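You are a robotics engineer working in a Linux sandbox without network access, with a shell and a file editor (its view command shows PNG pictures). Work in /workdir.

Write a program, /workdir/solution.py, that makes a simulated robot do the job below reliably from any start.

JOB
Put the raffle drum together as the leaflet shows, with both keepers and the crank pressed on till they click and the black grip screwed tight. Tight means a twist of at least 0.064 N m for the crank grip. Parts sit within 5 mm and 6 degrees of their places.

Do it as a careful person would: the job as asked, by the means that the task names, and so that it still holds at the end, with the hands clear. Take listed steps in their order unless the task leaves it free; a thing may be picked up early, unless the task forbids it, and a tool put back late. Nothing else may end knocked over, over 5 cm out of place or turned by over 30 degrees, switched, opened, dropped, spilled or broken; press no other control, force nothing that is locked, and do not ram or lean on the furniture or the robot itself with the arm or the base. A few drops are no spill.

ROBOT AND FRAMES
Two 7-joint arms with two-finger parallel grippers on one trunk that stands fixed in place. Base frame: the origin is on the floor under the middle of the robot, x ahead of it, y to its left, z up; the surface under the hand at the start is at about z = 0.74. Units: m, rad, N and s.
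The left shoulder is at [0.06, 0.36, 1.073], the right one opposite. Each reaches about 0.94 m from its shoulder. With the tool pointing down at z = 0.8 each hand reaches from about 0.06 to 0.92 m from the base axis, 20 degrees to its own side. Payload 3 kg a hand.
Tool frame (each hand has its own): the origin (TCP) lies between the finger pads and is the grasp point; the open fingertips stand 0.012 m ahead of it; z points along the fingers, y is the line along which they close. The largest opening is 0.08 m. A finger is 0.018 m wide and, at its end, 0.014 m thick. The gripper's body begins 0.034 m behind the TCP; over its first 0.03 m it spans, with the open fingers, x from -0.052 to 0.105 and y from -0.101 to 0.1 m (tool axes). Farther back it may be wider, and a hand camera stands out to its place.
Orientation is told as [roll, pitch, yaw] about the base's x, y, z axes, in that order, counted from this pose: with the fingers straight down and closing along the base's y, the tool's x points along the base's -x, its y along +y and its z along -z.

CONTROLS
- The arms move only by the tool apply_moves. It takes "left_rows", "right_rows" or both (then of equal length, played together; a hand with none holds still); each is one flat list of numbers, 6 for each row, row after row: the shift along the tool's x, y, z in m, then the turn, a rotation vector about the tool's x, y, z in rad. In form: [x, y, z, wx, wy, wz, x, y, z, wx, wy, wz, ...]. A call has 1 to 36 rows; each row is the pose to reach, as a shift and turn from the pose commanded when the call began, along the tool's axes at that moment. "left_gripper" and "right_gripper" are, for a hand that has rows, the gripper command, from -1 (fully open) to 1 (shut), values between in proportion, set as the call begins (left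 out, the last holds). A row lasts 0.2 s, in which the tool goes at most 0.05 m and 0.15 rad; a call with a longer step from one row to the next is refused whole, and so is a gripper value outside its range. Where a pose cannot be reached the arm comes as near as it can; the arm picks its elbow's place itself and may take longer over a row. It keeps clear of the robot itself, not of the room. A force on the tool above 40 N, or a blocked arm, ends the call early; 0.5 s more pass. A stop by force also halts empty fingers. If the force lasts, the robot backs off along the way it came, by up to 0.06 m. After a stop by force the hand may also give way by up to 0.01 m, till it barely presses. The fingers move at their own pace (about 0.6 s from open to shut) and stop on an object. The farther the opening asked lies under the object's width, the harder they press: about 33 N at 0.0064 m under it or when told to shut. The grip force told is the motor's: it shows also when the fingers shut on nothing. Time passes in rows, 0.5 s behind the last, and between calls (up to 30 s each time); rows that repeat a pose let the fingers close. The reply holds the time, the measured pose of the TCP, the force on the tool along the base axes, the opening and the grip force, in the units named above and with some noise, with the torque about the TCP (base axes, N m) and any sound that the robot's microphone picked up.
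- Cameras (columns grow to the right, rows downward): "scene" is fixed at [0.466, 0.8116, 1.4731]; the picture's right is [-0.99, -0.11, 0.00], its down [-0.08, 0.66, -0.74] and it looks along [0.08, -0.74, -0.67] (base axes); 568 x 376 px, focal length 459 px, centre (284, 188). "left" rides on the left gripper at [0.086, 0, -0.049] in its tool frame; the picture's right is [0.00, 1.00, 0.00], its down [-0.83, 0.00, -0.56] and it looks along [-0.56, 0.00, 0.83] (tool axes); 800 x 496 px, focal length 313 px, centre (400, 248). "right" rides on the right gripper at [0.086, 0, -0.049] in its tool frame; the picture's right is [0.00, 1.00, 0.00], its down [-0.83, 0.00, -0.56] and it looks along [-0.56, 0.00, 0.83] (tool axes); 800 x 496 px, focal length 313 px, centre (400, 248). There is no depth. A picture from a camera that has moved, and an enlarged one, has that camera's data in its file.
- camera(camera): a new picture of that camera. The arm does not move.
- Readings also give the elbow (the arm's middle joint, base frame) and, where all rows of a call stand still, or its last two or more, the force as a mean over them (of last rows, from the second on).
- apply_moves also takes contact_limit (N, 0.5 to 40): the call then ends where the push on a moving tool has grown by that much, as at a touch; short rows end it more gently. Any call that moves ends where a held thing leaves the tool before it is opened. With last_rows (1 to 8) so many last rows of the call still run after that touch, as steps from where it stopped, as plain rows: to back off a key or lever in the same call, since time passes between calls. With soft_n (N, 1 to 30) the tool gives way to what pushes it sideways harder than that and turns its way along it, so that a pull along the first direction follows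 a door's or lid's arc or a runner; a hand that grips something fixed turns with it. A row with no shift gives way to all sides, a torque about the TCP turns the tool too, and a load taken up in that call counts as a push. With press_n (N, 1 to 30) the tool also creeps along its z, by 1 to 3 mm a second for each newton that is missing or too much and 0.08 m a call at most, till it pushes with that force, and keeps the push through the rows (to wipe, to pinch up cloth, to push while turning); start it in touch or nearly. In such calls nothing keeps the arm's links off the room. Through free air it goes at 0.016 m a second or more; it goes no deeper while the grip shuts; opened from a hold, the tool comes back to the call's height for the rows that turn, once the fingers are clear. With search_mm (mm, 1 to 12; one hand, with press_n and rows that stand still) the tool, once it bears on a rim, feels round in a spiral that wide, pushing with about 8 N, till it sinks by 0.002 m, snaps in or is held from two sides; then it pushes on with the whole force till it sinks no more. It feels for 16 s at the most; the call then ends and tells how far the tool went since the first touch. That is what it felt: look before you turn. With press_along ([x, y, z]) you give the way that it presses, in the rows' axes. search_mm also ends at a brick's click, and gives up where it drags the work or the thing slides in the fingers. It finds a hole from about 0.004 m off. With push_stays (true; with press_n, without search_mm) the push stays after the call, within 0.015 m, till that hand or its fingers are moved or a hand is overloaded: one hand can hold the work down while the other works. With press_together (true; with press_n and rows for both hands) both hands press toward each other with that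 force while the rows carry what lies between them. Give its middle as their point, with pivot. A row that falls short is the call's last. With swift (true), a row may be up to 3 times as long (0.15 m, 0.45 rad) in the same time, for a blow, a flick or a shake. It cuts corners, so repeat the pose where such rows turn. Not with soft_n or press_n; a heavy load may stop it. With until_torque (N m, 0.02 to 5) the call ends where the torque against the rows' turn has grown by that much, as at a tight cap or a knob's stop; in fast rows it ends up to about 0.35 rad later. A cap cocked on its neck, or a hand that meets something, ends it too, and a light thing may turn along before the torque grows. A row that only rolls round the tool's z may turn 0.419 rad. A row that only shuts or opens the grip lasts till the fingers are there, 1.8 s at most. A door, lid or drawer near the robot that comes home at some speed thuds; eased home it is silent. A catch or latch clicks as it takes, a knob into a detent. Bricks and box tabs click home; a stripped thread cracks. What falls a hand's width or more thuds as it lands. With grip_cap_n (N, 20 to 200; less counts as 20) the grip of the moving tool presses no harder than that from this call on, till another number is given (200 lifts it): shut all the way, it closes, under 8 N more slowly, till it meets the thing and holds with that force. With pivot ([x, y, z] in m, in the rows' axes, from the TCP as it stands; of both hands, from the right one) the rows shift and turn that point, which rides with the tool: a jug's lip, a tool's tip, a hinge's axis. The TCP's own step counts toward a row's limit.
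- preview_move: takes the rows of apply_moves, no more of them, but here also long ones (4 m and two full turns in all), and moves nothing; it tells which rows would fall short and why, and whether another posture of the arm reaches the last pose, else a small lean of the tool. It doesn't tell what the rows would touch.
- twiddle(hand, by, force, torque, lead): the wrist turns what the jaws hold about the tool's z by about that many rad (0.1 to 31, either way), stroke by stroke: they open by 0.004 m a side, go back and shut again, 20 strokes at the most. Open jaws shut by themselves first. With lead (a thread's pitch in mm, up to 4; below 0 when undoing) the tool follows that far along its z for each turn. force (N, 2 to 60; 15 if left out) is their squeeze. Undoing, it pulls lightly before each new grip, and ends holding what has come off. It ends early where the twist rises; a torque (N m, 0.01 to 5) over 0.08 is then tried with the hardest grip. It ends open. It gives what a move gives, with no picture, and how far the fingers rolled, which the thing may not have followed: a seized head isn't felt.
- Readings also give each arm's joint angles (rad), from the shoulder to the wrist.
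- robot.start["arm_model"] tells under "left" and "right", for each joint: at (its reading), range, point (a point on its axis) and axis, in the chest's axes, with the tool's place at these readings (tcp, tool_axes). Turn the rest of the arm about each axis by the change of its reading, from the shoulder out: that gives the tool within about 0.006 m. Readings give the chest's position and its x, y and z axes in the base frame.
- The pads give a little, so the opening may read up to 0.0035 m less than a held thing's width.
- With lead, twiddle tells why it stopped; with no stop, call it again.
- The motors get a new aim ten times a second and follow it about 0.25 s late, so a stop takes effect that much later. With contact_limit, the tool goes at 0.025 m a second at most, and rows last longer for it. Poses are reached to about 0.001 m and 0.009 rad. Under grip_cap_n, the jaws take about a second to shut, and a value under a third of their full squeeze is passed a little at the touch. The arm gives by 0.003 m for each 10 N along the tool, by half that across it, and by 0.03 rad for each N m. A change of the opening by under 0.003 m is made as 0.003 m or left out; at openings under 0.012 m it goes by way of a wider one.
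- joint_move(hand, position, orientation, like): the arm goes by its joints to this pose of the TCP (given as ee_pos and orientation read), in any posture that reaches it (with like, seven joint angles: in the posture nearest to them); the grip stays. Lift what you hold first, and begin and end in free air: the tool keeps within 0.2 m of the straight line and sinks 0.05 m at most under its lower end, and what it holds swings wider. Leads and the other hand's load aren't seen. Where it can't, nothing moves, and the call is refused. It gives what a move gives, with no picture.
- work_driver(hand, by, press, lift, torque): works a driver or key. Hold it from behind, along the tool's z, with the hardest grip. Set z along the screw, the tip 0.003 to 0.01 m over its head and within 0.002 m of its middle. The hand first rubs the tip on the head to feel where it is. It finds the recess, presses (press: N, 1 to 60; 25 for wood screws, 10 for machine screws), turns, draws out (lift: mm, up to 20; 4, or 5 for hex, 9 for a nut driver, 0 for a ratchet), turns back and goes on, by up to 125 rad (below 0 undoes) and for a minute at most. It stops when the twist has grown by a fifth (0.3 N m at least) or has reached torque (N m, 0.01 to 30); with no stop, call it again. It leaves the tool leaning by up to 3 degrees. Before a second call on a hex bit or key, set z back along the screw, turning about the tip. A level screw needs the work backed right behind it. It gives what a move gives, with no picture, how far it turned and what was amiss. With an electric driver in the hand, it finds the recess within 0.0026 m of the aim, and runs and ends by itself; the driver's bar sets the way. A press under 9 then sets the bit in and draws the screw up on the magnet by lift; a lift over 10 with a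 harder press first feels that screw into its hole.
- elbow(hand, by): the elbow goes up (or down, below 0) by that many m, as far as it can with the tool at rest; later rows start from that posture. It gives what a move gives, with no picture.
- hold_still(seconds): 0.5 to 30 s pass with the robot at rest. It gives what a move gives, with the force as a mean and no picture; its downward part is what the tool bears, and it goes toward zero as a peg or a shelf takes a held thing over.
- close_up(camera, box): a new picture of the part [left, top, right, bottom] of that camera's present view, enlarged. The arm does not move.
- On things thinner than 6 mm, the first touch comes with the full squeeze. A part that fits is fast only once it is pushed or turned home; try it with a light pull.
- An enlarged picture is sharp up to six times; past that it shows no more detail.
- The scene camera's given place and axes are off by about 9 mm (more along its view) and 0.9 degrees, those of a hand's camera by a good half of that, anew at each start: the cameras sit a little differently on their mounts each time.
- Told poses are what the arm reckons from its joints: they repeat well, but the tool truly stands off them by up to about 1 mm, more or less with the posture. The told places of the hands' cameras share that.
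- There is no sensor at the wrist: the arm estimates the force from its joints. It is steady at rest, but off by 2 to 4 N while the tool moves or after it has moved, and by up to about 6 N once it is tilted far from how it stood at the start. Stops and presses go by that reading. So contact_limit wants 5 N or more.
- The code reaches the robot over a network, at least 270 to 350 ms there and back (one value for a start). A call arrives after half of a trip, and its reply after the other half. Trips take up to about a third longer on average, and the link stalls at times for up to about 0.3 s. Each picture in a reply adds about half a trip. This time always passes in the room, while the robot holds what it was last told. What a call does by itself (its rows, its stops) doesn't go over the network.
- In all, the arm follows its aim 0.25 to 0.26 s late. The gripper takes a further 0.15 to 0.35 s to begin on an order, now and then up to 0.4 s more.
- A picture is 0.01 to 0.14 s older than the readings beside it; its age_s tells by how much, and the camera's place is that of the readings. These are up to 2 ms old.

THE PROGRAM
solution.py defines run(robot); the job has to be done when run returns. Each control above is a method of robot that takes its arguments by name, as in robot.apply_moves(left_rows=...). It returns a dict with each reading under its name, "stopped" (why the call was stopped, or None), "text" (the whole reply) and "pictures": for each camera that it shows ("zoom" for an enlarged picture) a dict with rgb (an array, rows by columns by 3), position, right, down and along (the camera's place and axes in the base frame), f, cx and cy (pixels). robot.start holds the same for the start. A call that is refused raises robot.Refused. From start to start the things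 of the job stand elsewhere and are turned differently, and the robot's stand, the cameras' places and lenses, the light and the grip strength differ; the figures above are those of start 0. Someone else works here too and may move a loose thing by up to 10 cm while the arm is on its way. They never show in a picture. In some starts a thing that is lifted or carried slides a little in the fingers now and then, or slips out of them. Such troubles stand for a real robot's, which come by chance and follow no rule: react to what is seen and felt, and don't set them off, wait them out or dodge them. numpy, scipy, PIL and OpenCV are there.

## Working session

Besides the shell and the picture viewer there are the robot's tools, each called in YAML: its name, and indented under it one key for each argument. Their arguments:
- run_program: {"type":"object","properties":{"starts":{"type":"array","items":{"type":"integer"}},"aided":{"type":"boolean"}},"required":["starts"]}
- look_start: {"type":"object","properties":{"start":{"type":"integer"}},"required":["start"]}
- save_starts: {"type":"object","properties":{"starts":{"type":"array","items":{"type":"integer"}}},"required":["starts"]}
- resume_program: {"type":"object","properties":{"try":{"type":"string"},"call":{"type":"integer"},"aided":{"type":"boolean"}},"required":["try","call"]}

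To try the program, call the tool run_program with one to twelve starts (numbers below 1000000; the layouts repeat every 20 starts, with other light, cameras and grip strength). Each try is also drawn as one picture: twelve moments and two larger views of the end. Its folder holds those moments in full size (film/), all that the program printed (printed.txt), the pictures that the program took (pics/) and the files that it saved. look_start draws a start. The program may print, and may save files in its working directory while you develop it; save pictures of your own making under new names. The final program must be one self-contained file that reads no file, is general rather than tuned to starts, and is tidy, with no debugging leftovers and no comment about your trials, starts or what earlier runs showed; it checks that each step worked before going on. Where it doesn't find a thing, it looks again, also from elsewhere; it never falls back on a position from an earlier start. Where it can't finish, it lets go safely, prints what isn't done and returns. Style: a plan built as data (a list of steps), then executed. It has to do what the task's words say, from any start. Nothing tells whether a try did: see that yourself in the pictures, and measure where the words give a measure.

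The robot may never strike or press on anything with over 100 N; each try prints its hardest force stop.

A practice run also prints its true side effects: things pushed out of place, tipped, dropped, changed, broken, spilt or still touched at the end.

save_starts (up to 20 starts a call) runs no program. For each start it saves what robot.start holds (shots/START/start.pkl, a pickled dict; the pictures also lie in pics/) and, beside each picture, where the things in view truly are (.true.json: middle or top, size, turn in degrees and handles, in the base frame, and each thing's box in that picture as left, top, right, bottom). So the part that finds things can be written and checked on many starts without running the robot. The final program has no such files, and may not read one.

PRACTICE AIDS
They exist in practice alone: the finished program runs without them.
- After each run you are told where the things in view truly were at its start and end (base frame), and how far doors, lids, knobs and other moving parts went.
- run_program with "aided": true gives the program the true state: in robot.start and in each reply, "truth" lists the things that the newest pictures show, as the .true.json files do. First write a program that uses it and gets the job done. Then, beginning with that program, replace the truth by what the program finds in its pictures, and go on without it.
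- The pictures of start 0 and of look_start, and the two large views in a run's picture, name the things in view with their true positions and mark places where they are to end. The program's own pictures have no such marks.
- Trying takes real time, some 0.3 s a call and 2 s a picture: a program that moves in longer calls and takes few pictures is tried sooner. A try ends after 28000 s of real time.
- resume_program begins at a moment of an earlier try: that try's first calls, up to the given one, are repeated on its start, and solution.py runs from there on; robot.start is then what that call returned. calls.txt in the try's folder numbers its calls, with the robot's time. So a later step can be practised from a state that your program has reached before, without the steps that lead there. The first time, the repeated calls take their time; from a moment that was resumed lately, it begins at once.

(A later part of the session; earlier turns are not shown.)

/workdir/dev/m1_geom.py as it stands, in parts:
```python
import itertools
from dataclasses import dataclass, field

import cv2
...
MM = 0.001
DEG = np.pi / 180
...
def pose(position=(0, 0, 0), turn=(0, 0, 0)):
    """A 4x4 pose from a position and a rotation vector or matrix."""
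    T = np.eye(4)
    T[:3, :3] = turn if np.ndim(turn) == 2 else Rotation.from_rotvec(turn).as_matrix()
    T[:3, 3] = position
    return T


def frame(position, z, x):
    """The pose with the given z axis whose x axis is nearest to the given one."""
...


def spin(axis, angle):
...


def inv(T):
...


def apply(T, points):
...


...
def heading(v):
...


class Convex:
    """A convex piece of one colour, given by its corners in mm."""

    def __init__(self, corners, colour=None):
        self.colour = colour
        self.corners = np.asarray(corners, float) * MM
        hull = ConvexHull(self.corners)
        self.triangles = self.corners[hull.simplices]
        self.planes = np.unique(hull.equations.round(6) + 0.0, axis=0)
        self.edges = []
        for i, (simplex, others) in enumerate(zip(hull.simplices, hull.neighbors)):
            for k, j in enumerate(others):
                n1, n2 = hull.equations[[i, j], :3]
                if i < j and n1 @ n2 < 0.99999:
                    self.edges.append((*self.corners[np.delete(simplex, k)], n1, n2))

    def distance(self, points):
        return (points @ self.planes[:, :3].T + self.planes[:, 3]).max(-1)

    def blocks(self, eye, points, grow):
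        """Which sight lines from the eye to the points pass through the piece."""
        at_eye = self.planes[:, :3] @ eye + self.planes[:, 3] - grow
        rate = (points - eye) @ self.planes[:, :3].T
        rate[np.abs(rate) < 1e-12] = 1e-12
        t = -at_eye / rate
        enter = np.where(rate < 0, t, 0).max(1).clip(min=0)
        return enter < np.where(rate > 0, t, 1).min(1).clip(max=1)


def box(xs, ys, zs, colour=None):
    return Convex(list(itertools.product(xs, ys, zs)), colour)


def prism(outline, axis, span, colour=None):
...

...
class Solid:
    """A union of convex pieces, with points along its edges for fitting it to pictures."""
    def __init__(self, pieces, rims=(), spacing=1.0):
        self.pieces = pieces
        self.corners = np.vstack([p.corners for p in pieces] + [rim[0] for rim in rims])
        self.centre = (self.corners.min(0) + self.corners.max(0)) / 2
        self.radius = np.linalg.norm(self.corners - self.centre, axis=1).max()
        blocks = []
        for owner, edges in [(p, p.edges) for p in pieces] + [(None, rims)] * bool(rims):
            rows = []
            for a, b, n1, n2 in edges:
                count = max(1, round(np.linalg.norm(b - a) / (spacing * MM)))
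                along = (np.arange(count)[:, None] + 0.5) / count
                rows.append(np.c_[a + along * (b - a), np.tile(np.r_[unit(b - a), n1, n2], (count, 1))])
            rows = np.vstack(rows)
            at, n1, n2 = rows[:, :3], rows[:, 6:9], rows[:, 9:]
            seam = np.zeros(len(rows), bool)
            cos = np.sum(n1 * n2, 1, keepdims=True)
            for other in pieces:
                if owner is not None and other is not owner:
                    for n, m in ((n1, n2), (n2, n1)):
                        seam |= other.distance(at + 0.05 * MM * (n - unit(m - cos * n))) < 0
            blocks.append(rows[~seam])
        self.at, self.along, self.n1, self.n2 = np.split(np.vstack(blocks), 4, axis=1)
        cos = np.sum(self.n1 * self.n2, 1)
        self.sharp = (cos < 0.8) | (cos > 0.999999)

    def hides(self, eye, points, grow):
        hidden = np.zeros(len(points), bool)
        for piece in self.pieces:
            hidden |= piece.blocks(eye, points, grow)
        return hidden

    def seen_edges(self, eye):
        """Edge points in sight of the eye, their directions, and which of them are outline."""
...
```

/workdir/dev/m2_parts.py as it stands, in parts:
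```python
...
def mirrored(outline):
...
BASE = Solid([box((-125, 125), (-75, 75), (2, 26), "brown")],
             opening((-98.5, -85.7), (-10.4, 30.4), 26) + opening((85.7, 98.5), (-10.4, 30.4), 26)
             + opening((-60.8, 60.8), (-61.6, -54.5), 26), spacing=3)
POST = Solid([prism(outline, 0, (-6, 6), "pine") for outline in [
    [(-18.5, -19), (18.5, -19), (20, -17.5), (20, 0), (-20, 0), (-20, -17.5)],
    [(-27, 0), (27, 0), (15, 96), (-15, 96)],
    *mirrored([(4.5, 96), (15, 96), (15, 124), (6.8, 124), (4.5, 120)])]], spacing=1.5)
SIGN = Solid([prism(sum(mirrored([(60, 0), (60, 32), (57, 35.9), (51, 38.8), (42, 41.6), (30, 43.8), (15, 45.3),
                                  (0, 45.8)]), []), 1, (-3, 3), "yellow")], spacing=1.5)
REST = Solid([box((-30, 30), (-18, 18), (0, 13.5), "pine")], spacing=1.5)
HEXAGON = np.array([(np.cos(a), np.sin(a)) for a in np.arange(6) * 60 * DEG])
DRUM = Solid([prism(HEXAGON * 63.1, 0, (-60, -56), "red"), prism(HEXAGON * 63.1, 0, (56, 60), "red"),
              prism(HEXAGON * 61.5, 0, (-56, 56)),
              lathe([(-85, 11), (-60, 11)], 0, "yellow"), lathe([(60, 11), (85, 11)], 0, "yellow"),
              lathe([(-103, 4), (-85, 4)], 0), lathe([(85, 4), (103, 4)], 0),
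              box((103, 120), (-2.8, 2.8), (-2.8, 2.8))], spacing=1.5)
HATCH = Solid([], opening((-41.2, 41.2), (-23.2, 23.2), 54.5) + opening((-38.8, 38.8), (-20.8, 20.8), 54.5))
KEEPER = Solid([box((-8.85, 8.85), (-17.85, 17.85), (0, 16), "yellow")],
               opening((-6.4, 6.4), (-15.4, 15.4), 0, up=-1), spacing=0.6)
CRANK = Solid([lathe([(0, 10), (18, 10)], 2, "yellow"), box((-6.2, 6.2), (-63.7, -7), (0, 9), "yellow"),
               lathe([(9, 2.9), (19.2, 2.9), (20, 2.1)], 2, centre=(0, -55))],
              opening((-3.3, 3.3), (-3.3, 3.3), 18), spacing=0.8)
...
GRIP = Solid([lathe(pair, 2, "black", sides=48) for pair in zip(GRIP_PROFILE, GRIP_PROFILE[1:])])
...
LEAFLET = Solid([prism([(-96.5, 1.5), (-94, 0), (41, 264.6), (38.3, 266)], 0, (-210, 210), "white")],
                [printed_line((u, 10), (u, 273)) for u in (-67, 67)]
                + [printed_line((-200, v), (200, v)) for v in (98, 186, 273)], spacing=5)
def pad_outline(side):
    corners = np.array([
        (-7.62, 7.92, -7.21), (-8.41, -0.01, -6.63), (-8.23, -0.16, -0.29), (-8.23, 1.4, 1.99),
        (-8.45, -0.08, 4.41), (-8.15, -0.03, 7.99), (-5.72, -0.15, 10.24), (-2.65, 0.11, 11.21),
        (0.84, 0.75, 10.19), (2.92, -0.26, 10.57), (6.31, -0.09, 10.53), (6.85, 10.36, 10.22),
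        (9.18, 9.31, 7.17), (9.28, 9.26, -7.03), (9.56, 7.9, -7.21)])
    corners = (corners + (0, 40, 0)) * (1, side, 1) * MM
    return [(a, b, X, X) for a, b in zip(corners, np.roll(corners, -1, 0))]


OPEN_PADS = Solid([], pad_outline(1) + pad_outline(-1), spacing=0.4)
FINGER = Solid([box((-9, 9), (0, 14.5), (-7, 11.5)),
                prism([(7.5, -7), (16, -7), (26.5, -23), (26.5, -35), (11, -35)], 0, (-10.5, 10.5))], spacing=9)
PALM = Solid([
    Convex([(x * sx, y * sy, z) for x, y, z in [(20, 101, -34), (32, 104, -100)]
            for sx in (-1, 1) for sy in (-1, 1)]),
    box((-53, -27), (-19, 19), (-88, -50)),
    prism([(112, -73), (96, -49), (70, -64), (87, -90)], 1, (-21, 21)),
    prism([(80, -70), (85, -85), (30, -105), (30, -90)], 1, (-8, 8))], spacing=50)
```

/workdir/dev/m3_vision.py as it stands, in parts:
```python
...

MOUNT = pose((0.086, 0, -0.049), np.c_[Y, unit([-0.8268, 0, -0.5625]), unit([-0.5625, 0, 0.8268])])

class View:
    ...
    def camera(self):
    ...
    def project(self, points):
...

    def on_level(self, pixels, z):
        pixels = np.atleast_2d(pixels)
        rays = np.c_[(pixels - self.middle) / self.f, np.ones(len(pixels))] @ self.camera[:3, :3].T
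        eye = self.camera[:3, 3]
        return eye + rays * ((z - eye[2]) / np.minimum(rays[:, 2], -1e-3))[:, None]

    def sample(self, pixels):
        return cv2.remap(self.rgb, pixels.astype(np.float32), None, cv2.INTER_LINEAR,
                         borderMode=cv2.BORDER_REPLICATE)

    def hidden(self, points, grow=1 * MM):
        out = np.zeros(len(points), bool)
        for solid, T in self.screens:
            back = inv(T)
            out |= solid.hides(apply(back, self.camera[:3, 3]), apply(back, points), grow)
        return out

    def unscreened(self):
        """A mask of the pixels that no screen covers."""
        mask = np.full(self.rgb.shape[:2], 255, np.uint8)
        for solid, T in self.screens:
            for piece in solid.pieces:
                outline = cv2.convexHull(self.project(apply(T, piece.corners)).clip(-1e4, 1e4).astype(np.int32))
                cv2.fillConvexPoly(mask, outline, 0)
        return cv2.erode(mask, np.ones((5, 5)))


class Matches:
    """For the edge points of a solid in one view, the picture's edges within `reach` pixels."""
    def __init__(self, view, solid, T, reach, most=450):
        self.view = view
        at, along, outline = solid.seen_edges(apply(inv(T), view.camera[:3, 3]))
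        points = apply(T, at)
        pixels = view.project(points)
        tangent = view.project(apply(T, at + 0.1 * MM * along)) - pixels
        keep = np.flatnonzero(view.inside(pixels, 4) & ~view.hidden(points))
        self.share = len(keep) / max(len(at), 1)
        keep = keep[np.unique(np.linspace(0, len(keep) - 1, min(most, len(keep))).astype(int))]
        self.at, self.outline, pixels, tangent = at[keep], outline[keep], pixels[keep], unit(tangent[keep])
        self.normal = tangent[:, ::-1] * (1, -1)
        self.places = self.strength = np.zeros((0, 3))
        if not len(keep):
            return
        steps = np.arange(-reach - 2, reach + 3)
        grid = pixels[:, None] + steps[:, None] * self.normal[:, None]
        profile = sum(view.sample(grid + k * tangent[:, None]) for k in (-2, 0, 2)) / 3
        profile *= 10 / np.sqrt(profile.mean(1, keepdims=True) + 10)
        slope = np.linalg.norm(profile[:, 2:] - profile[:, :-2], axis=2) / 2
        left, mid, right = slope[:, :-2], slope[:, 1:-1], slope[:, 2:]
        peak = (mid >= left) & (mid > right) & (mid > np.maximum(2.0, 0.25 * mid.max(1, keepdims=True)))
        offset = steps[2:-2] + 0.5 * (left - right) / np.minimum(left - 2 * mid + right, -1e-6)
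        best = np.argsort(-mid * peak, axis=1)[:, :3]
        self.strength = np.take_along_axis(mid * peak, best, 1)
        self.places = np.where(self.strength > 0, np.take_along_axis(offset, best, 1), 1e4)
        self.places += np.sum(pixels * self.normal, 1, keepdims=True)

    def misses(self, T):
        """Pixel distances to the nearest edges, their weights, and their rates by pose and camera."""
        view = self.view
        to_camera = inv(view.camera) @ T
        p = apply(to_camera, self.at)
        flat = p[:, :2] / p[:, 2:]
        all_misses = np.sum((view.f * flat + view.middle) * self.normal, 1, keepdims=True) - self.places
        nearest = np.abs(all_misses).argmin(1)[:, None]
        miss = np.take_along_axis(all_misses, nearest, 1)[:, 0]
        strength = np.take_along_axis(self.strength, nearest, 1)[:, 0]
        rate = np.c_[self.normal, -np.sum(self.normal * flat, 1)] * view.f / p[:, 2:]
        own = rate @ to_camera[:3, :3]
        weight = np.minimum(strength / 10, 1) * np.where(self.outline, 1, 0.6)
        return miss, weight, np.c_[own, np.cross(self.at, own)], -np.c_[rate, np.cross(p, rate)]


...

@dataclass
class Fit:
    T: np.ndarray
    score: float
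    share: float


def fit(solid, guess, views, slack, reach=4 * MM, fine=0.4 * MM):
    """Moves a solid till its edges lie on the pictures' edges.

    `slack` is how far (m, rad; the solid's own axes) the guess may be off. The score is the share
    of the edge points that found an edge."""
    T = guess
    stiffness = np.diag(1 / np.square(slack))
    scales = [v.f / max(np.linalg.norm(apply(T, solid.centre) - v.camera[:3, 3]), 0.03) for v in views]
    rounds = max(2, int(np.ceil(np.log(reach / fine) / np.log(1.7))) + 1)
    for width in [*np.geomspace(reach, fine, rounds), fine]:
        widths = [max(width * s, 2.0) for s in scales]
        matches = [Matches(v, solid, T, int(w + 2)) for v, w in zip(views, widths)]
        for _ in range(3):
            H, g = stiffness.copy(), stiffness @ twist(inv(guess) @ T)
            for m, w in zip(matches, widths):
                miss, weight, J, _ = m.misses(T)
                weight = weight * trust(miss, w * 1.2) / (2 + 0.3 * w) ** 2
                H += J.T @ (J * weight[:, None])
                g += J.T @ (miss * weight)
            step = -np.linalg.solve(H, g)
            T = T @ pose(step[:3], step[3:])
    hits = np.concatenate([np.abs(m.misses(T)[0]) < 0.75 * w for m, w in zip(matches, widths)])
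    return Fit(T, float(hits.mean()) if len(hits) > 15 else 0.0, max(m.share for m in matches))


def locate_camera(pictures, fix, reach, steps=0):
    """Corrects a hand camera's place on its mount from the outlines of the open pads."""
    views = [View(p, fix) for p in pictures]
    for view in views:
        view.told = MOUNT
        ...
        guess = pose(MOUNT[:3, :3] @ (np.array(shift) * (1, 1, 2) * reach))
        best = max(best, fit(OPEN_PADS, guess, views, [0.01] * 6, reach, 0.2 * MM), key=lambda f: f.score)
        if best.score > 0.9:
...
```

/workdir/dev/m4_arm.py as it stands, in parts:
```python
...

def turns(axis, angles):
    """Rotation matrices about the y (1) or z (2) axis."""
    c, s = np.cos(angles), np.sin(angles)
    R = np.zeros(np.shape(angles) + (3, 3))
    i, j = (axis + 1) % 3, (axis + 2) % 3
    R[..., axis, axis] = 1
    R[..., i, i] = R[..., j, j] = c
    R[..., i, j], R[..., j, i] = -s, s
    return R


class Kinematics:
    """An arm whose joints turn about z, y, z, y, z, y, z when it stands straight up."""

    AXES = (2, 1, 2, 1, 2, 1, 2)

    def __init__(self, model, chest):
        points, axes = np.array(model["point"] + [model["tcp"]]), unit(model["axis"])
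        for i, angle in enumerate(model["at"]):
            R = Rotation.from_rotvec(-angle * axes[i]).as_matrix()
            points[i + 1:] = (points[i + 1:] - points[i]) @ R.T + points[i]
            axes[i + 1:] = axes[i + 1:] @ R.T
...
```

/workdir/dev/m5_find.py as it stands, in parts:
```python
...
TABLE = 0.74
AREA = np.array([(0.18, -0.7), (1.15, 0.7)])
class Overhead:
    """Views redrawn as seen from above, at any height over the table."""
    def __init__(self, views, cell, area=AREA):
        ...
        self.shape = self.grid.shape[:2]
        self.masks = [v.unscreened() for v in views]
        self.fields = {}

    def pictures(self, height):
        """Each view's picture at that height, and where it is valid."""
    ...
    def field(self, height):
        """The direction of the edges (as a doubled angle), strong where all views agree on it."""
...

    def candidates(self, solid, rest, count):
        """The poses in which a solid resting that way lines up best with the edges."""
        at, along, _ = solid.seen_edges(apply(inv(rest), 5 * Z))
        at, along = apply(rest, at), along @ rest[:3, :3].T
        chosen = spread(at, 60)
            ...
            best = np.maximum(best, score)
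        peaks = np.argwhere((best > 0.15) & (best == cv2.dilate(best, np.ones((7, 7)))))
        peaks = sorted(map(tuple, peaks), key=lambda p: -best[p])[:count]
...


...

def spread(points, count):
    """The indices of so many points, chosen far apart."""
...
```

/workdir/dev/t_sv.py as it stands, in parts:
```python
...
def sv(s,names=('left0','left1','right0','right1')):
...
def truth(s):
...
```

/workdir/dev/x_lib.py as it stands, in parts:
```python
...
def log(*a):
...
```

```bash
cd /workdir && python3 - <<'EOF'
p='/workdir/dev/m1_geom.py'; s=open(p).read()
s=s.replace('''import itertools
from dataclasses import dataclass, field
''','''"""Puts the raffle drum together with two arms.

The parts are found, and every step is checked, by fitting drawings of the parts to the hand cameras'
pictures. The job itself is the list PLAN at the end of this file.
"""
import heapq
import itertools
from dataclasses import dataclass, field
from functools import cached_property, partial
''')
s=s.replace("Rotation.from_rotvec(turn).as_matrix()","cv2.Rodrigues(np.array(turn, float))[0]")
s=s.replace('''class Convex:''','''def turns(axis, angles):
    """Rotation matrices about the y (1) or z (2) axis."""
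    c, s = np.cos(angles), np.sin(angles)
    R = np.zeros(np.shape(angles) + (3, 3))
    i, j = (axis + 1) % 3, (axis + 2) % 3
    R[..., axis, axis] = 1
    R[..., i, i] = R[..., j, j] = c
    R[..., i, j], R[..., j, i] = -s, s
    return R


def spread(points, count):
    """The indices of so many points, chosen far apart."""
    chosen, distance = [0], np.full(len(points), np.inf)
    while len(chosen) < min(count, len(points)):
        distance = np.minimum(distance, np.linalg.norm(points - points[chosen[-1]], axis=1))
        chosen.append(distance.argmax())
    return chosen


class Convex:''')
s=s.replace("        self.triangles = self.corners[hull.simplices]\n","")
s=s.replace('''    def hides(self, eye, points, grow):''','''    @cached_property
    def probes(self):
        """Points spread over the edges, for measuring gaps."""
        return np.vstack([self.corners[spread(self.corners, 40)], self.at[spread(self.at, 130)]])

    def distance(self, points):
        return np.min([piece.distance(points) for piece in self.pieces], axis=0)

    def hides(self, eye, points, grow):''')
s+='''

def clearance(solid, T, other, S, enough):
    """The gap between two placed solids, or `enough` if it is wider."""
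    M = inv(S) @ T
    if np.linalg.norm(apply(M, solid.centre) - other.centre) < solid.radius + other.radius + enough:
        for body, points in ((other, apply(M, solid.probes)), (solid, apply(inv(M), other.probes))):
            near = np.all(np.abs(points - body.centre) < body.half_size + max(enough, 0), axis=1)
            if near.any():
                enough = min(enough, body.distance(points[near]).min())
    return enough
'''
s=s.replace("        self.radius = np.linalg.norm(self.corners","        self.half_size = self.corners.max(0) - self.centre\n        self.radius = np.linalg.norm(self.corners")
open(p,'w').write(s)

p='/workdir/dev/m4_arm.py'; s=open(p).read()
a=s.index('def turns'); b=s.index('class Kinematics'); s=s[:a]+s[b:]
open(p,'w').write(s)

p='/workdir/dev/m3_vision.py'; s=open(p).read()
s=s.replace("MOUNT = pose((0.086,","MOUNT = pose((0.0864,")
s=s.replace('''def fit(solid, guess, views, slack, reach=4 * MM, fine=0.4 * MM):
    """Moves a solid till its edges lie on the pictures' edges.

    `slack` is how far (m, rad; the solid's own axes) the guess may be off. The score is the share
    of the edge points that found an edge."""
    T = guess
    stiffness = np.diag(1 / np.square(slack))
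''','''def fit(solid, guess, views, slack, axes=None, reach=4 * MM, fine=0.4 * MM):
    """Moves a solid till its edges lie on the pictures' edges.

    `slack` is how far the guess may be off (mm along, degrees about the `axes`, by default the solid's
    own). The score is the share of the edge points in sight that found an edge."""
    T = guess
    A = np.eye(4) if axes is None else inv(axes) @ guess
    to_axes = np.kron(np.eye(2), A[:3, :3])
    to_axes[:3, 3:] = np.cross(A[:3, 3], A[:3, :3].T).T
    to_axes /= (np.repeat([MM, DEG], 3) * slack)[:, None]
    stiffness = to_axes.T @ to_axes
''')
s=s.replace("fit(OPEN_PADS, guess, views, [0.01] * 6, reach, 0.2 * MM), key=lambda f: f.score)","fit(OPEN_PADS, guess, views, (10, 10, 10, 0.6, 0.6, 0.6), reach=reach, fine=0.2 * MM))")
s=s.replace('''@dataclass
class Fit:
    T: np.ndarray
    score: float
    share: float
''','''@dataclass(order=True)
class Fit:
    T: np.ndarray = field(compare=False)
    score: float
    share: float
''')
s=s.replace('''    def unscreened(self):
        """A mask of the pixels that no screen covers."""
        mask = np.full(self.rgb.shape[:2], 255, np.uint8)
        for solid, T in self.screens:
            for piece in solid.pieces:
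                outline = cv2.convexHull(self.project(apply(T, piece.corners)).clip(-1e4, 1e4).astype(np.int32))
                cv2.fillConvexPoly(mask, outline, 0)
        return cv2.erode(mask, np.ones((5, 5)))
''','''    def covered(self, bodies, grow=0):
        """A mask of the pixels that the placed solids cover."""
        mask = np.zeros(self.rgb.shape[:2], np.uint8)
        for solid, T in bodies:
            for piece in solid.pieces:
                corners = self.project(apply(T, piece.corners)).clip(-1e4, 1e4).round().astype(np.int32)
                cv2.fillConvexPoly(mask, cv2.convexHull(corners), 1)
        return cv2.dilate(mask, np.ones((2 * grow + 1,) * 2)) > 0

    @cached_property
    def tones(self):
        """Masks of the yellow and the black pixels, judged against the colour of the table."""
        table = np.median(self.rgb[:int(0.6 * self.size[1]):4, ::4], axis=(0, 1))
        r, g, b = np.moveaxis(np.log((self.rgb + 12) / (table + 12)), 2, 0)
        return {"yellow": (g - b > 0.3) & (r - g < 0.6 * (g - b)),
                "black": (r + g < -1.5) & (r - g < 0.12) & (g - b < 0.08)}
''')
open(p,'w').write(s)

p='/workdir/dev/m2_parts.py'; s=open(p).read()
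import re
s=re.sub(r', "(brown|pine|yellow|red|black|white)"','',s)
s=s.replace("corners + (0, 40, 0)","corners + (0.4, 40, 0)")
s=s.replace('''FINGER = Solid([box((-9, 9), (0, 14.5), (-7, 11.5)),''','''FINGER = Solid([prism(sum(mirrored([(9, -7), (9, 8), (5, 11.5)]), []), 1, (0, 14.5)),''').replace("(-10.5, 10.5))], spacing=9)","(-10.5, 10.5))], spacing=3)").replace("spacing=50","spacing=8")
s+='''

def gripper(T, opening):
    return [(PALM, T)] + [(FINGER, T @ side @ pose((0, opening / 2, 0))) for side in HALF_TURNS]


@dataclass(eq=False)
class Grasp:
    """The tool's pose on a part. Only `final` grasps serve to put the part in its place."""
    G: np.ndarray
    width: float
    opening: float
    cost: float
    final: bool


def pinches(point, approach, camera_sides, width, tilts=(0,), play=16, cost=0.0, final=False):
    """Grasps at a point (mm), for each side that the camera may be on and each tilt about the pads' axis."""
    return [Grasp(frame(np.array(point) * MM, approach, side) @ spin(Y, tilt * DEG), width * MM,
                  (width + play) * MM, cost + abs(tilt - tilts[0]) / 25, final)
            for side in camera_sides for tilt in tilts]


@dataclass(eq=False)
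class Kind:
    """A sort of thing: how it can lie (the usual way first), the turns that leave it the same, its grasps."""
    name: str
    solid: Solid
    rests: list
    twins: list = field(default_factory=lambda: [pose()])
    grasps: list = field(default_factory=list)
    tone: str = None
    count: int = 1


HALF_TURNS = [pose(), spin(Z, np.pi)]
LEAFLETS = Kind("leaflet", LEAFLET, [pose()])
BASES = Kind("base", BASE, [pose()])
RESTS = Kind("sign rest", REST, [pose()])
POSTS = Kind("post", POST, [pose((0, 0, 0.006), Y * -90 * DEG)], HALF_TURNS,
             pinches((0, 0, 114), -Z, [X], 30, (0, 15, -15, 30, -30), final=True)
             + pinches((7.7, 0, 35), -X, [Z, -Z], 46, (0, 20, -20, 35, -35)), count=2)
SIGNS = Kind("sign", SIGN, [pose((0, 0, 0.005))], HALF_TURNS,
             pinches((0, 0, 36), -Z, [X], 6, (0, 15, -15, 30, -30), final=True), "yellow")
DRUMS = Kind("drum", DRUM, [pose((0, 0, 0.0546))], [spin(X, k * 60 * DEG) for k in range(6)],
             pinches((-72.7, 0, 7), -Z, [-X], 22, (-24, -32), play=24, final=True)
             + pinches((72.7, 0, 7), -Z, [X], 22, (-24, -32), play=24, final=True))
KEEPERS = Kind("keeper", KEEPER, [pose()], HALF_TURNS,
               pinches((0, 0, 13.7), -Z, [X], 35.6, (0, 15, -15, 28, -28), play=14, final=True)
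               + pinches((0, 0, 13.7), -Z, [Y], 17.7, (0, 25, -25), play=14), "yellow", count=2)
CRANKS = Kind("crank", CRANK, [pose()], [pose()],
              pinches((0, 0, 17), -Z, [Y], 19.5, (0, -15, 15, -28, 28), play=14, final=True)
              + pinches((0, 0, 17), -Z, [-Y], 19.5, (0, -15, 15, -28, 28), play=14), "yellow")
GRIPS = Kind("grip", GRIP, [pose((0, 0, 0.0097), Y * -84 * DEG)], [spin(Z, k * 90 * DEG) for k in range(4)],
             pinches((0, 0, 32), -Z, [X], 24, final=True)
             + pinches((3.5, 0, 5), -X, [-Z, Z], 19.5, (0, 20, -20), play=18), "yellow")
'''
open(p,'w').write(s)

p='/workdir/dev/m1_geom.py'; s=open(p).read()
s=s.replace('''    """A convex piece of one colour, given by its corners in mm."""

    def __init__(self, corners, colour=None):
        self.colour = colour
''','''    """A convex piece, given by its corners in mm."""

    def __init__(self, corners):
''').replace(", colour=None","").replace(", colour)",")")
open(p,'w').write(s)
EOF
sed -i 's/play=18), "yellow")/play=18), "black")/' dev/m2_parts.py
python3 - <<'EOF'
p='/workdir/dev/m5_find.py'; s=open(p).read()
s=s[:s.index('def spread')]
s=s.replace("self.masks = [v.unscreened() for v in views]","self.masks = [np.where(v.covered(v.screens, 2), 0, 255).astype(np.uint8) for v in views]")
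s=s.replace('''    def candidates(self, solid, rest, count):
        """The poses in which a solid resting that way lines up best with the edges."""
        at, along, _ = solid.seen_edges(apply(inv(rest), 5 * Z))
''','''    def near_tone(self, tone, height):
        """The cells near which a third of the views or more show that tone."""
        points = np.dstack([self.grid, np.full(self.shape, TABLE + height)])
        votes = sum(cv2.remap(cv2.blur(v.tones[tone].astype(np.float32), (11, 11)),
                              v.project(points).astype(np.float32), None, cv2.INTER_NEAREST) > 0.1
                    for v in self.views)
        return votes >= len(self.views) / 4

    def candidates(self, kind, rest, count):
        """The poses in which a thing resting that way lines up best with the edges."""
        at, along, _ = kind.solid.seen_edges(apply(inv(rest), 5 * Z))
''')
s=s.replace('''        peaks = np.argwhere(''','''        if kind.tone:
            best *= self.near_tone(kind.tone, apply(rest, kind.solid.centre)[2])
        peaks = np.argwhere(''')
s+='''def tone_match(kind, T, views):
    """How well the thing's colour fills its outline and stops there, in the better half of the views."""
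    matches = []
    for view in views:
        free = ~view.covered(view.screens, 1)
        inner, near, far = (view.covered([(kind.solid, T)], grow) & free for grow in (0, 2, 6))
        if inner.sum() > 30:
            tone = view.tones[kind.tone]
            matches.append(tone[inner].mean() - 2 * tone[far & ~near].sum() / max((far & ~near).sum(), 1))
    return np.mean(sorted(matches)[len(matches) // 2:]) if matches else 0.0


def fit_lying(kind, T, views, reach=5 * MM):
    """Fits a thing that lies on a level surface, either way round."""
    middle = pose(apply(T, kind.solid.centre))
    same, turned = (fit(kind.solid, middle @ half @ inv(middle) @ T, views, (10, 10, 0.1, 0.05, 0.05, 8), middle, reach)
                    for half in HALF_TURNS)
    return turned if turned.score > same.score + 0.01 else same
'''
open(p,'w').write(s)
EOF
cat > dev/t_find.py <<'EOF'
__name__='x'
exec(open('/workdir/dev/t_sv.py').read())
import time
cv2.setNumThreads(1)
K=[('leaflet',LEAFLETS),('raffle base',BASES),('ticket drum',DRUMS),('forked post',POSTS),('raffle sign',SIGNS),('drum crank',CRANKS),('crank grip',GRIPS),('brass keeper',KEEPERS)]
for s in map(int,sys.argv[1:]):
    V=sv(s); tr=truth(s); out=[]; t0=time.time()
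    for n,k in K:
        S=k.solid; o=Overhead(V,(4 if S.radius>0.1 else 2.5)*MM)
        cs=np.array([t['centre'] for t in tr if t['name']==n]).reshape(-1,3)
        C=[]
        for sc,T in o.candidates(k,k.rests[0],6):
            f=fit_lying(k,T,V,2*o.cell); tm=tone_match(k,f.T,V) if k.tone else 0
            C.append((f.score+tm+sc,sc,f.score,tm,f.T))
        C.sort(key=lambda c:-c[0])
        def err(T): return np.linalg.norm((apply(T,S.centre)-cs)[:,:2],axis=1).min()*1000 if len(cs) else -1
        out.append(k.name+' '+' '.join('%d/%d%s%s'%(a*100,b*100,'/%d'%(c*100) if k.tone else '','*%.0f'%err(T) if err(T)<32 else '') for _,a,b,c,T in C[:k.count+1]))
        for v in V: v.screens+=[(S,c[-1]) for c in C[:k.count]]
    print(s,'|'.join(out),'%.0fs'%(time.time()-t0))
EOF
export OMP_NUM_THREADS=1 OPENBLAS_NUM_THREADS=1; (python3 dev/t_find.py 20 21 22 23 24 25 26 27 28 29 > /tmp/a &  python3 dev/t_find.py 30 31 32 33 34 35 36 37 38 39 >/tmp/b; wait); cat /tmp/a /tmp/b
```

```text
20 leaflet 46/90*-1 34/62*-1|base 82/97*0 49/67|drum 40/80*17 35/83*2|post 77/95*1 78/90*0 54/64|sign 82/87/77*0 70/39/0|crank 53/91/70*1 37/70/26|grip 81/92/67*1 56/76/10|keeper 70/96/79*1 66/90/72*2 55/60/3 13s
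21 leaflet 54/85*27 29/65|base 81/97*2 57/47|drum 48/78*18 44/80*2|post 77/96*2 77/94*3 54/68|sign 85/92/88*2 68/38/3|crank 52/89/73*2 40/61/21|grip 73/76/76*2 58/80/4|keeper 69/93/82*2 60/79/76*4 58/64/-2 13s
22 leaflet 51/89*-1 35/65*-1|base 87/90*2 54/67|drum 46/79*18 43/82*1|post 75/96*1 76/94*1 53/62|sign 83/80/77*1 63/58/-1|crank 46/87/72*0 49/70/4|grip 73/77/77*1 50/83/22|keeper 69/89/79*1 62/80/78*0 56/63/0 13s
23 leaflet 54/78*25 39/61|base 80/83*1 55/45|drum 43/78*18 42/78*1|post 74/79*1 75/62*2 52/69|sign 86/51/69*5 77/42/1|crank 49/74/71*1 35/54/19|grip 72/66/85*0 52/83/-24|keeper 68/83/84*2 59/92/83*2 40/67/25 12s
24 leaflet 42/90*-1 26/69*-1|base 85/98*1 59/55|drum 38/84*17 27/48|post 78/94*2 76/95*1 56/63|sign 82/85/83*1 61/56/-2|crank 49/82/69*1 39/72/3|grip 76/85/72*1 59/79/22|keeper 67/95/81*1 66/96/77*2 43/72/7 13s
25 leaflet 54/89*-1 36/63*-1|base 83/98*1 54/67|drum 43/81*17 41/82*1|post 76/96*2 76/71*3 53/68|sign 84/92/85*0 71/41/1|crank 50/88/75*2 49/69/4|grip 71/84/87*1 55/79/-5|keeper 67/92/81*1 65/58/86*1 56/65/2 12s
26 leaflet 44/91*-1 32/67*-1|base 84/99*2 60/54|drum 49/87*15 43/89*2|post 79/97*2 76/96*2 57/64|sign 83/88/71*1 56/69/0|crank 52/89/71*1 38/67/15|grip 67/81/68*1 51/75/55|keeper 66/97/77*1 57/93/83*1 56/62/1 12s
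27 leaflet 55/80*25 37/61|base 82/92*2 55/54|drum 39/78*3 41/63*17|post 76/97*1 78/87*1 52/64|sign 81/60/75*1 61/47/0|crank 51/90/71*0 38/61/7|grip 73/83/81*1 56/72/-23|keeper 68/84/78*4 68/79/78*3 47/75/-1 12s
28 leaflet 41/87*-1 32/65*-1|base 80/99*1 60/49|drum 43/86*18 29/48|post 78/96*1 76/95*1 58/59|sign 83/85/69*1 76/38/0|crank 47/88/76*2 40/62/10|grip 63/62/59*9 64/76/25|keeper 68/94/83*2 66/91/81*3 53/61/4 13s
29 leaflet 53/81*24 36/55|base 85/99*0 56/36|drum 45/81*1 45/79*16|post 78/95*2 77/87*1 52/58|sign 85/89/75*1 74/42/0|crank 49/94/66*2 35/61/25|grip 73/79/76*1 50/79/-22|keeper 71/97/85*1 62/85/83*1 37/61/20 11s
30 leaflet 51/81*27 30/67|base 80/96*1 52/63|drum 46/80*18 42/82*2|post 73/89*3 73/85*1 57/60|sign 82/89/72*1 61/55/8|crank 52/86/69*1 40/54/32|grip 73/81/81*1 53/77/27|keeper 65/93/82*2 67/85/78*2 55/70/4 14s
31 leaflet 47/92*-1 31/70*-1|base 81/96*1 52/66|drum 45/88*16 33/46|post 79/96*0 77/96*1 56/63|sign 82/87/76*1 76/52/1|crank 43/90/72*1 45/56/14|grip 77/84/78*1 59/80/26|keeper 66/96/80*1 66/86/80*1 59/53/4 13s
32 leaflet 55/82*25 35/57|base 83/90*2 60/44|drum 48/78*18 45/80*1|post 78/94*2 77/94*1 57/57|sign 86/93/92*2 62/49/0|crank 47/80/79*2 50/66/13|grip 68/93/85*2 63/79/10|keeper 63/97/80*1 70/80/78*3 56/65/5 13s
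33 leaflet 37/71*-1 30/48*-1|base 82/98*1 59/46|drum 47/86*16 42/88*2|post 73/97*2 72/95*1 52/68|sign 78/84/78*1 72/41/0|crank 47/89/73*1 41/67/14|grip 70/84/76*2 62/76/9|keeper 64/96/86*1 60/92/84*1 47/63/17 12s
34 leaflet 50/86*-1 32/62*-1|base 84/99*0 56/45|drum 47/79*17 46/81*0|post 77/98*1 76/95*0 51/56|sign 84/91/76*0 75/41/0|crank 51/85/63*0 43/64/3|grip 71/77/67*1 53/77/2|keeper 69/96/78*1 67/96/80*0 40/67/3 12s
35 leaflet 46/89*-1 33/65*-1|base 87/95*1 59/52|drum 46/87*18 42/89*1|post 75/90*1 70/84*3 58/61|sign 83/86/75*1 57/52/4|crank 50/83/72*1 45/70/3|grip 72/69/74*0 62/74/33|keeper 67/95/85*2 70/88/83*1 54/71/1 12s
36 leaflet 54/79*25 29/62|base 81/91*1 56/53|drum 46/88*2 47/86*18|post 80/96*1 76/87*2 52/71|sign 84/94/88*1 72/38/1|crank 54/78/76*2 47/68/6|grip 75/83/78*2 59/80/46|keeper 64/93/81*1 61/86/85*0 54/57/3 13s
37 leaflet 55/82*26 33/66|base 84/96*1 50/34|drum 49/81*1 48/80*18|post 79/95*2 78/82*3 52/60|sign 85/89/82*2 67/43/0|crank 51/92/79*1 37/60/8|grip 71/90/81*1 45/78/-23|keeper 59/94/85*2 68/76/83*3 48/67/1 12s
38 leaflet 58/87*23 37/70|base 83/99*1 57/65|drum 43/81*1 43/80*17|post 79/98*1 81/89*0 54/57|sign 85/90/85*1 73/55/0|crank 47/89/77*1 35/64/18|grip 78/92/81*1 55/75/-7|keeper 66/86/86*0 58/95/78*1 51/69/3 13s
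39 leaflet 44/91*-1 33/73*-1|base 84/97*1 51/65|drum 47/83*16 30/48|post 77/96*2 77/95*1 60/66|sign 83/82/73*1 73/46/2|crank 56/94/73*1 39/64/19|grip 69/78/77*2 63/77/25|keeper 68/93/82*1 68/87/82*1 57/61/2 12s
```

```bash
cd /workdir && python3 - <<'EOF'
p='/workdir/dev/m5_find.py'; s=open(p).read()
s=s[:s.index('def fit_lying')]
s+='''def fit_lying(solid, T, views, reach=5 * MM):
    return fit(solid, T, views, (10, 10, 0.1, 0.05, 0.05, 8), pose(apply(T, solid.centre)), reach)


def right_way_round(kind, found, views):
    """Decides between a lying thing's pose and the same turned end for end."""
    if kind.mark:
        turned = Fit(pose(found.T[:3, 3], turns(2, np.pi) @ found.T[:3, :3]), found.score, found.share)
        return max(found, turned, key=lambda f: evidence(kind.mark, f.T, views, [(kind.solid, f.T)]))
    middle = pose(apply(found.T, kind.solid.centre))
    turned = fit_lying(kind.solid, middle @ spin(Z, np.pi) @ inv(middle) @ found.T, views)
    return turned if turned.score > found.score + 0.03 else found


def search(kind, views, taken, floors=(0,)):
    """The best sighting of a thing of that kind outside the solids `taken`, or None."""
    overhead = Overhead(views, (4 if kind.solid.radius > 0.1 else 2.5) * MM)
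    sightings = []
    for floor, rest in itertools.product(floors, kind.rests):
        free = ((score, T) for score, T in overhead.candidates(kind, pose(floor * Z) @ rest, 30)
                if all(clearance(kind.solid, T, *body, 0) > -4 * MM for body in taken))
        for score, T in itertools.islice(free, 5 if kind.tone else 2):
            found = fit_lying(kind.solid, T, views, 2 * overhead.cell)
            merit = score + found.score + (tone_match(kind, found.T, views) if kind.tone else 0)
            sightings.append((merit - 0.06 * (floor > 0 or rest is not kind.rests[0]), found))
    if sightings and max(sightings)[0] > kind.merit:
        return right_way_round(kind, max(sightings)[1], views)


class TableTop:
    """Where the table is bare (or bears only the kit), and where other things lie on it."""

    CELL = 4 * MM
    CLUTTER = 0.022

    def __init__(self, views, kit):
        fine = Overhead(views, self.CELL / 2)
        rough, seen = np.zeros((2, *fine.shape), bool)
        for rgb, valid in fine.pictures(0):
            detail = np.sqrt(cv2.GaussianBlur(rgb, (0, 0), 0.6)) - np.sqrt(cv2.GaussianBlur(rgb, (0, 0), 1.5))
            rough |= valid & (np.linalg.norm(detail, axis=2) > 0.16)
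            seen |= valid
        self.grid = fine.grid[::2, ::2]
        under = self.footprint(kit, 0.015)
        smooth = ~grown(rough, 1)[::2, ::2] & seen[::2, ::2] | under
        _, patches = cv2.connectedComponents((~grown(~smooth, 3)).astype(np.uint8))
        self.bare = grown(np.isin(patches, patches[self.footprint(kit)]) & (patches > 0), 3)
        rows, columns = np.nonzero(self.bare)
        self.low, self.high = self.grid[rows.min(), columns.min()], self.grid[rows.max(), columns.max()]
        self.clutter = np.all((self.grid > self.low) & (self.grid < self.high), axis=2) & ~grown(self.bare, 2)

    def cells(self, points):
        cells = np.round((np.asarray(points)[..., :2] - AREA[0]) / self.CELL).astype(int)
        return cells.clip(0, np.array(self.grid.shape[:2]) - 1)

    def footprint(self, bodies, margin=0.0):
        mask = np.zeros(self.grid.shape[:2], np.uint8)
        for solid, T in bodies:
            cells = self.cells(apply(T, solid.corners))[:, ::-1]
            cv2.fillConvexPoly(mask, cv2.convexHull(cells.astype(np.int32)), 1)
        return grown(mask, round(margin / self.CELL))

    def space(self, bodies):
        """For each cell, the distance to the nearest of the bodies, other things or the table's edge."""
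        return cv2.distanceTransform((self.bare & ~self.footprint(bodies)).astype(np.uint8), cv2.DIST_L2, 5) * self.CELL

    def height(self, points):
        """How high the points are over the table and the other things on it."""
        return points[:, 2] - TABLE - self.CLUTTER * self.clutter[tuple(self.cells(points).T)]


def grown(mask, cells):
    disc = cv2.getStructuringElement(cv2.MORPH_ELLIPSE, (2 * cells + 1,) * 2)
    return cv2.dilate(mask.astype(np.uint8), disc) > 0
'''
open(p,'w').write(s)
p='/workdir/dev/m3_vision.py'; s=open(p).read()
s=s.replace('''def locate_camera''','''def evidence(solid, T, views, within=()):
    """Above zero where the pictures show most of the solid's edges at just that pose."""
    total = 0.0
    for view in views:
        width = max(1.2, 0.8 * MM * view.f / np.linalg.norm(apply(T, solid.centre) - view.camera[:3, 3]))
        matches = Matches(view, solid, T, int(width + 2))
        miss, weight, _ = matches.misses(T)
        in_sight = ~view.hidden(apply(T, matches.at), within, -0.2 * MM)
        total += np.sum(((np.abs(miss) < width) * np.minimum(3 * weight, 1) - 0.45)[in_sight])
    return total


def locate_camera''')
s=s.replace('''    def hidden(self, points, grow=1 * MM):
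        out = np.zeros(len(points), bool)
        for solid, T in self.screens:''','''    def hidden(self, points, bodies, grow=1 * MM):
        out = np.zeros(len(points), bool)
        for solid, T in bodies:''').replace("~view.hidden(points))","~view.hidden(points, view.screens))")
s=s.replace('''and their rates by pose and camera."""''','''and their rates by the pose."""''').replace(''', np.c_[own, np.cross(self.at, own)], -np.c_[rate, np.cross(p, rate)]''',''', np.c_[own, np.cross(self.at, own)]''').replace("miss, weight, J, _ = m.misses(T)","miss, weight, J = m.misses(T)")
a=s.index("    def on_level"); b=s.index("    def sample"); s=s[:a]+s[b:]
open(p,'w').write(s)
p='/workdir/dev/m2_parts.py'; s=open(p).read()
s=s.replace('''    """A sort of thing: how it can lie (the usual way first), the turns that leave it the same, its grasps."""
    name: str
    solid: Solid
''','''    """A sort of thing: the merit that a sighting of it needs, how it can lie (the usual way first), the turns
    that leave it the same, its grasps, its colour, and the mark that tells its two ends apart."""
    name: str
    solid: Solid
    merit: float
''').replace("    count: int = 1\n","    mark: Solid = None\n").replace(", count=2","")
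for k,m in dict(LEAFLET=0.9,BASE=1.35,REST=1.35,POST=1.3,SIGN=1.7,DRUM=1.0,KEEPER=1.75,CRANK=1.6,GRIP=1.75).items():
    s=s.replace(f'", {k}, [',f'", {k}, {m}, [')
s=s.replace("              box((103, 120), (-2.8, 2.8), (-2.8, 2.8))], spacing=1.5)","              *SQUARE_END.pieces], spacing=1.5)")
s=s.replace("HEXAGON = np","SQUARE_END = Solid([box((103, 120), (-2.8, 2.8), (-2.8, 2.8))], spacing=0.5)\nHEXAGON = np")
s=s.replace("(-24, -32), play=24, final=True))","(-24, -32), play=24, final=True), mark=SQUARE_END)")
open(p,'w').write(s)
EOF
cat > dev/t_find.py <<'EOF'
__name__='x'
exec(open('/workdir/dev/t_sv.py').read())
import time
cv2.setNumThreads(1)
K=[LEAFLETS,BASES,DRUMS,POSTS,POSTS,SIGNS,CRANKS,GRIPS,KEEPERS,KEEPERS]
for s in map(int,sys.argv[1:]):
    V=sv(s); tr=truth(s); t0=time.time(); taken=[]; out=[]
    for k in K:
        f=search(k,V,taken); new=[(k.solid,f.T)]+[(REST,f.T@pose((0,0,-0.005)))]*(k is SIGNS)
        if k is DRUMS: out.append('ev %.0f %.0f'%tuple(evidence(SQUARE_END,f.T@h,V,[(DRUM,f.T@h)]) for h in HALF_TURNS))
        if k in (DRUMS,BASES): out.append('%s %.0f'%(k.name,heading(f.T[:3,0])/DEG))
        taken+=new
        for v in V: v.screens+=new
    top=TableTop(V,taken[1:])
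    im=next(Overhead(V[1:],4*MM).pictures(0))[0][:top.bare.shape[0],:top.bare.shape[1]]*0.7; im[top.bare]+=(0,60,0); im[top.clutter]+=(70,0,0)
    cv2.imwrite(f'/tmp/top{s}.png',im.clip(0,255)[::-1,::-1,::-1])
    pickle.dump(([T for _,T in taken],top.__dict__),open(f'/workdir/dev/data/w{s}.pk','wb'))
    print(s,out,[t['yaw'] for t in tr if t['name']=='raffle base'],top.low,top.high,'%.0fs'%(time.time()-t0))
EOF
mkdir -p dev/data; export OMP_NUM_THREADS=1 OPENBLAS_NUM_THREADS=1; (python3 dev/t_find.py 20 21 22 23 24 25 26 27 28 29 > /tmp/a &  python3 dev/t_find.py 30 31 32 33 34 35 36 37 38 39 >/tmp/b; wait); cat /tmp/a /tmp/b; python3 dev/mont.py pics/a.png 4 1.1 0 /tmp/top??.png
```

```text
20 ['base -84', 'ev 29 -110', 'drum 9'] [-84.0] [ 0.436 -0.208] [1.076 0.616] 8s
21 ['base -90', 'ev 65 -113', 'drum -4'] [-90.0] [ 0.32  -0.312] [1.012 0.544] 8s
22 ['base 82', 'ev 46 -134', 'drum -3'] [82.0] [ 0.404 -0.308] [1.068 0.54 ] 8s
23 ['base -108', 'ev -33 -163', 'drum -6'] [-108.0] [ 0.28  -0.308] [0.976 0.556] 8s
24 ['base -41', 'ev 61 14', 'drum 30'] [-41.0] [ 0.472 -0.308] [1.048 0.528] 8s
25 ['base 3', 'ev 65 -29', 'drum 23'] [3.0] [ 0.336 -0.356] [1.148 0.492] 8s
26 ['base -4', 'ev 85 -78', 'drum 0'] [-4.0] [ 0.484 -0.36 ] [1.148 0.56 ] 8s
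27 ['base 95', 'ev 90 -128', 'drum 19'] [95.0] [ 0.284 -0.256] [0.992 0.696] 8s
28 ['base -34', 'ev 65 -85', 'drum 4'] [-34.0] [ 0.476 -0.324] [1.068 0.54 ] 8s
29 ['base -70', 'ev 111 -65', 'drum -1'] [-70.0] [ 0.276 -0.256] [0.972 0.696] 8s
30 ['base -82', 'ev 100 -68', 'drum 7'] [-82.0] [ 0.384 -0.408] [1.064 0.5  ] 8s
31 ['base -94', 'ev 22 -86', 'drum 7'] [-93.0] [ 0.424 -0.308] [1.068 0.544] 8s
32 ['base -87', 'ev 2 -110', 'drum -7'] [-87.0] [ 0.332 -0.42 ] [1.024 0.504] 8s
33 ['base -92', 'ev 63 -77', 'drum 6'] [-92.0] [ 0.384 -0.312] [1.06  0.548] 8s
34 ['base 21', 'ev 97 -135', 'drum -13'] [21.0] [ 0.38  -0.256] [1.064 0.696] 8s
35 ['base 165', 'ev 116 -75', 'drum -12'] [165.0] [ 0.408 -0.36 ] [1.06  0.496] 9s
36 ['base -65', 'ev 13 -110', 'drum -1'] [-65.0] [ 0.284 -0.364] [0.968 0.504] 8s
37 ['base -85', 'ev 95 -97', 'drum -0'] [-85.0] [ 0.272 -0.212] [0.964 0.696] 8s
38 ['base -87', 'ev 50 -164', 'drum 11'] [-87.0] [ 0.328 -0.212] [1.028 0.696] 8s
39 ['base -92', 'ev 33 -56', 'drum 1'] [-91.0] [ 0.484 -0.308] [1.076 0.544] 8s[ WARN:0@8.675] global loadsave.cpp:1063 imwrite_ Unsupported depth image for selected encoder is fallbacked to CV_8U.
[ WARN:0@8.674] global loadsave.cpp:1063 imwrite_ Unsupported depth image for selected encoder is fallbacked to CV_8U.
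```

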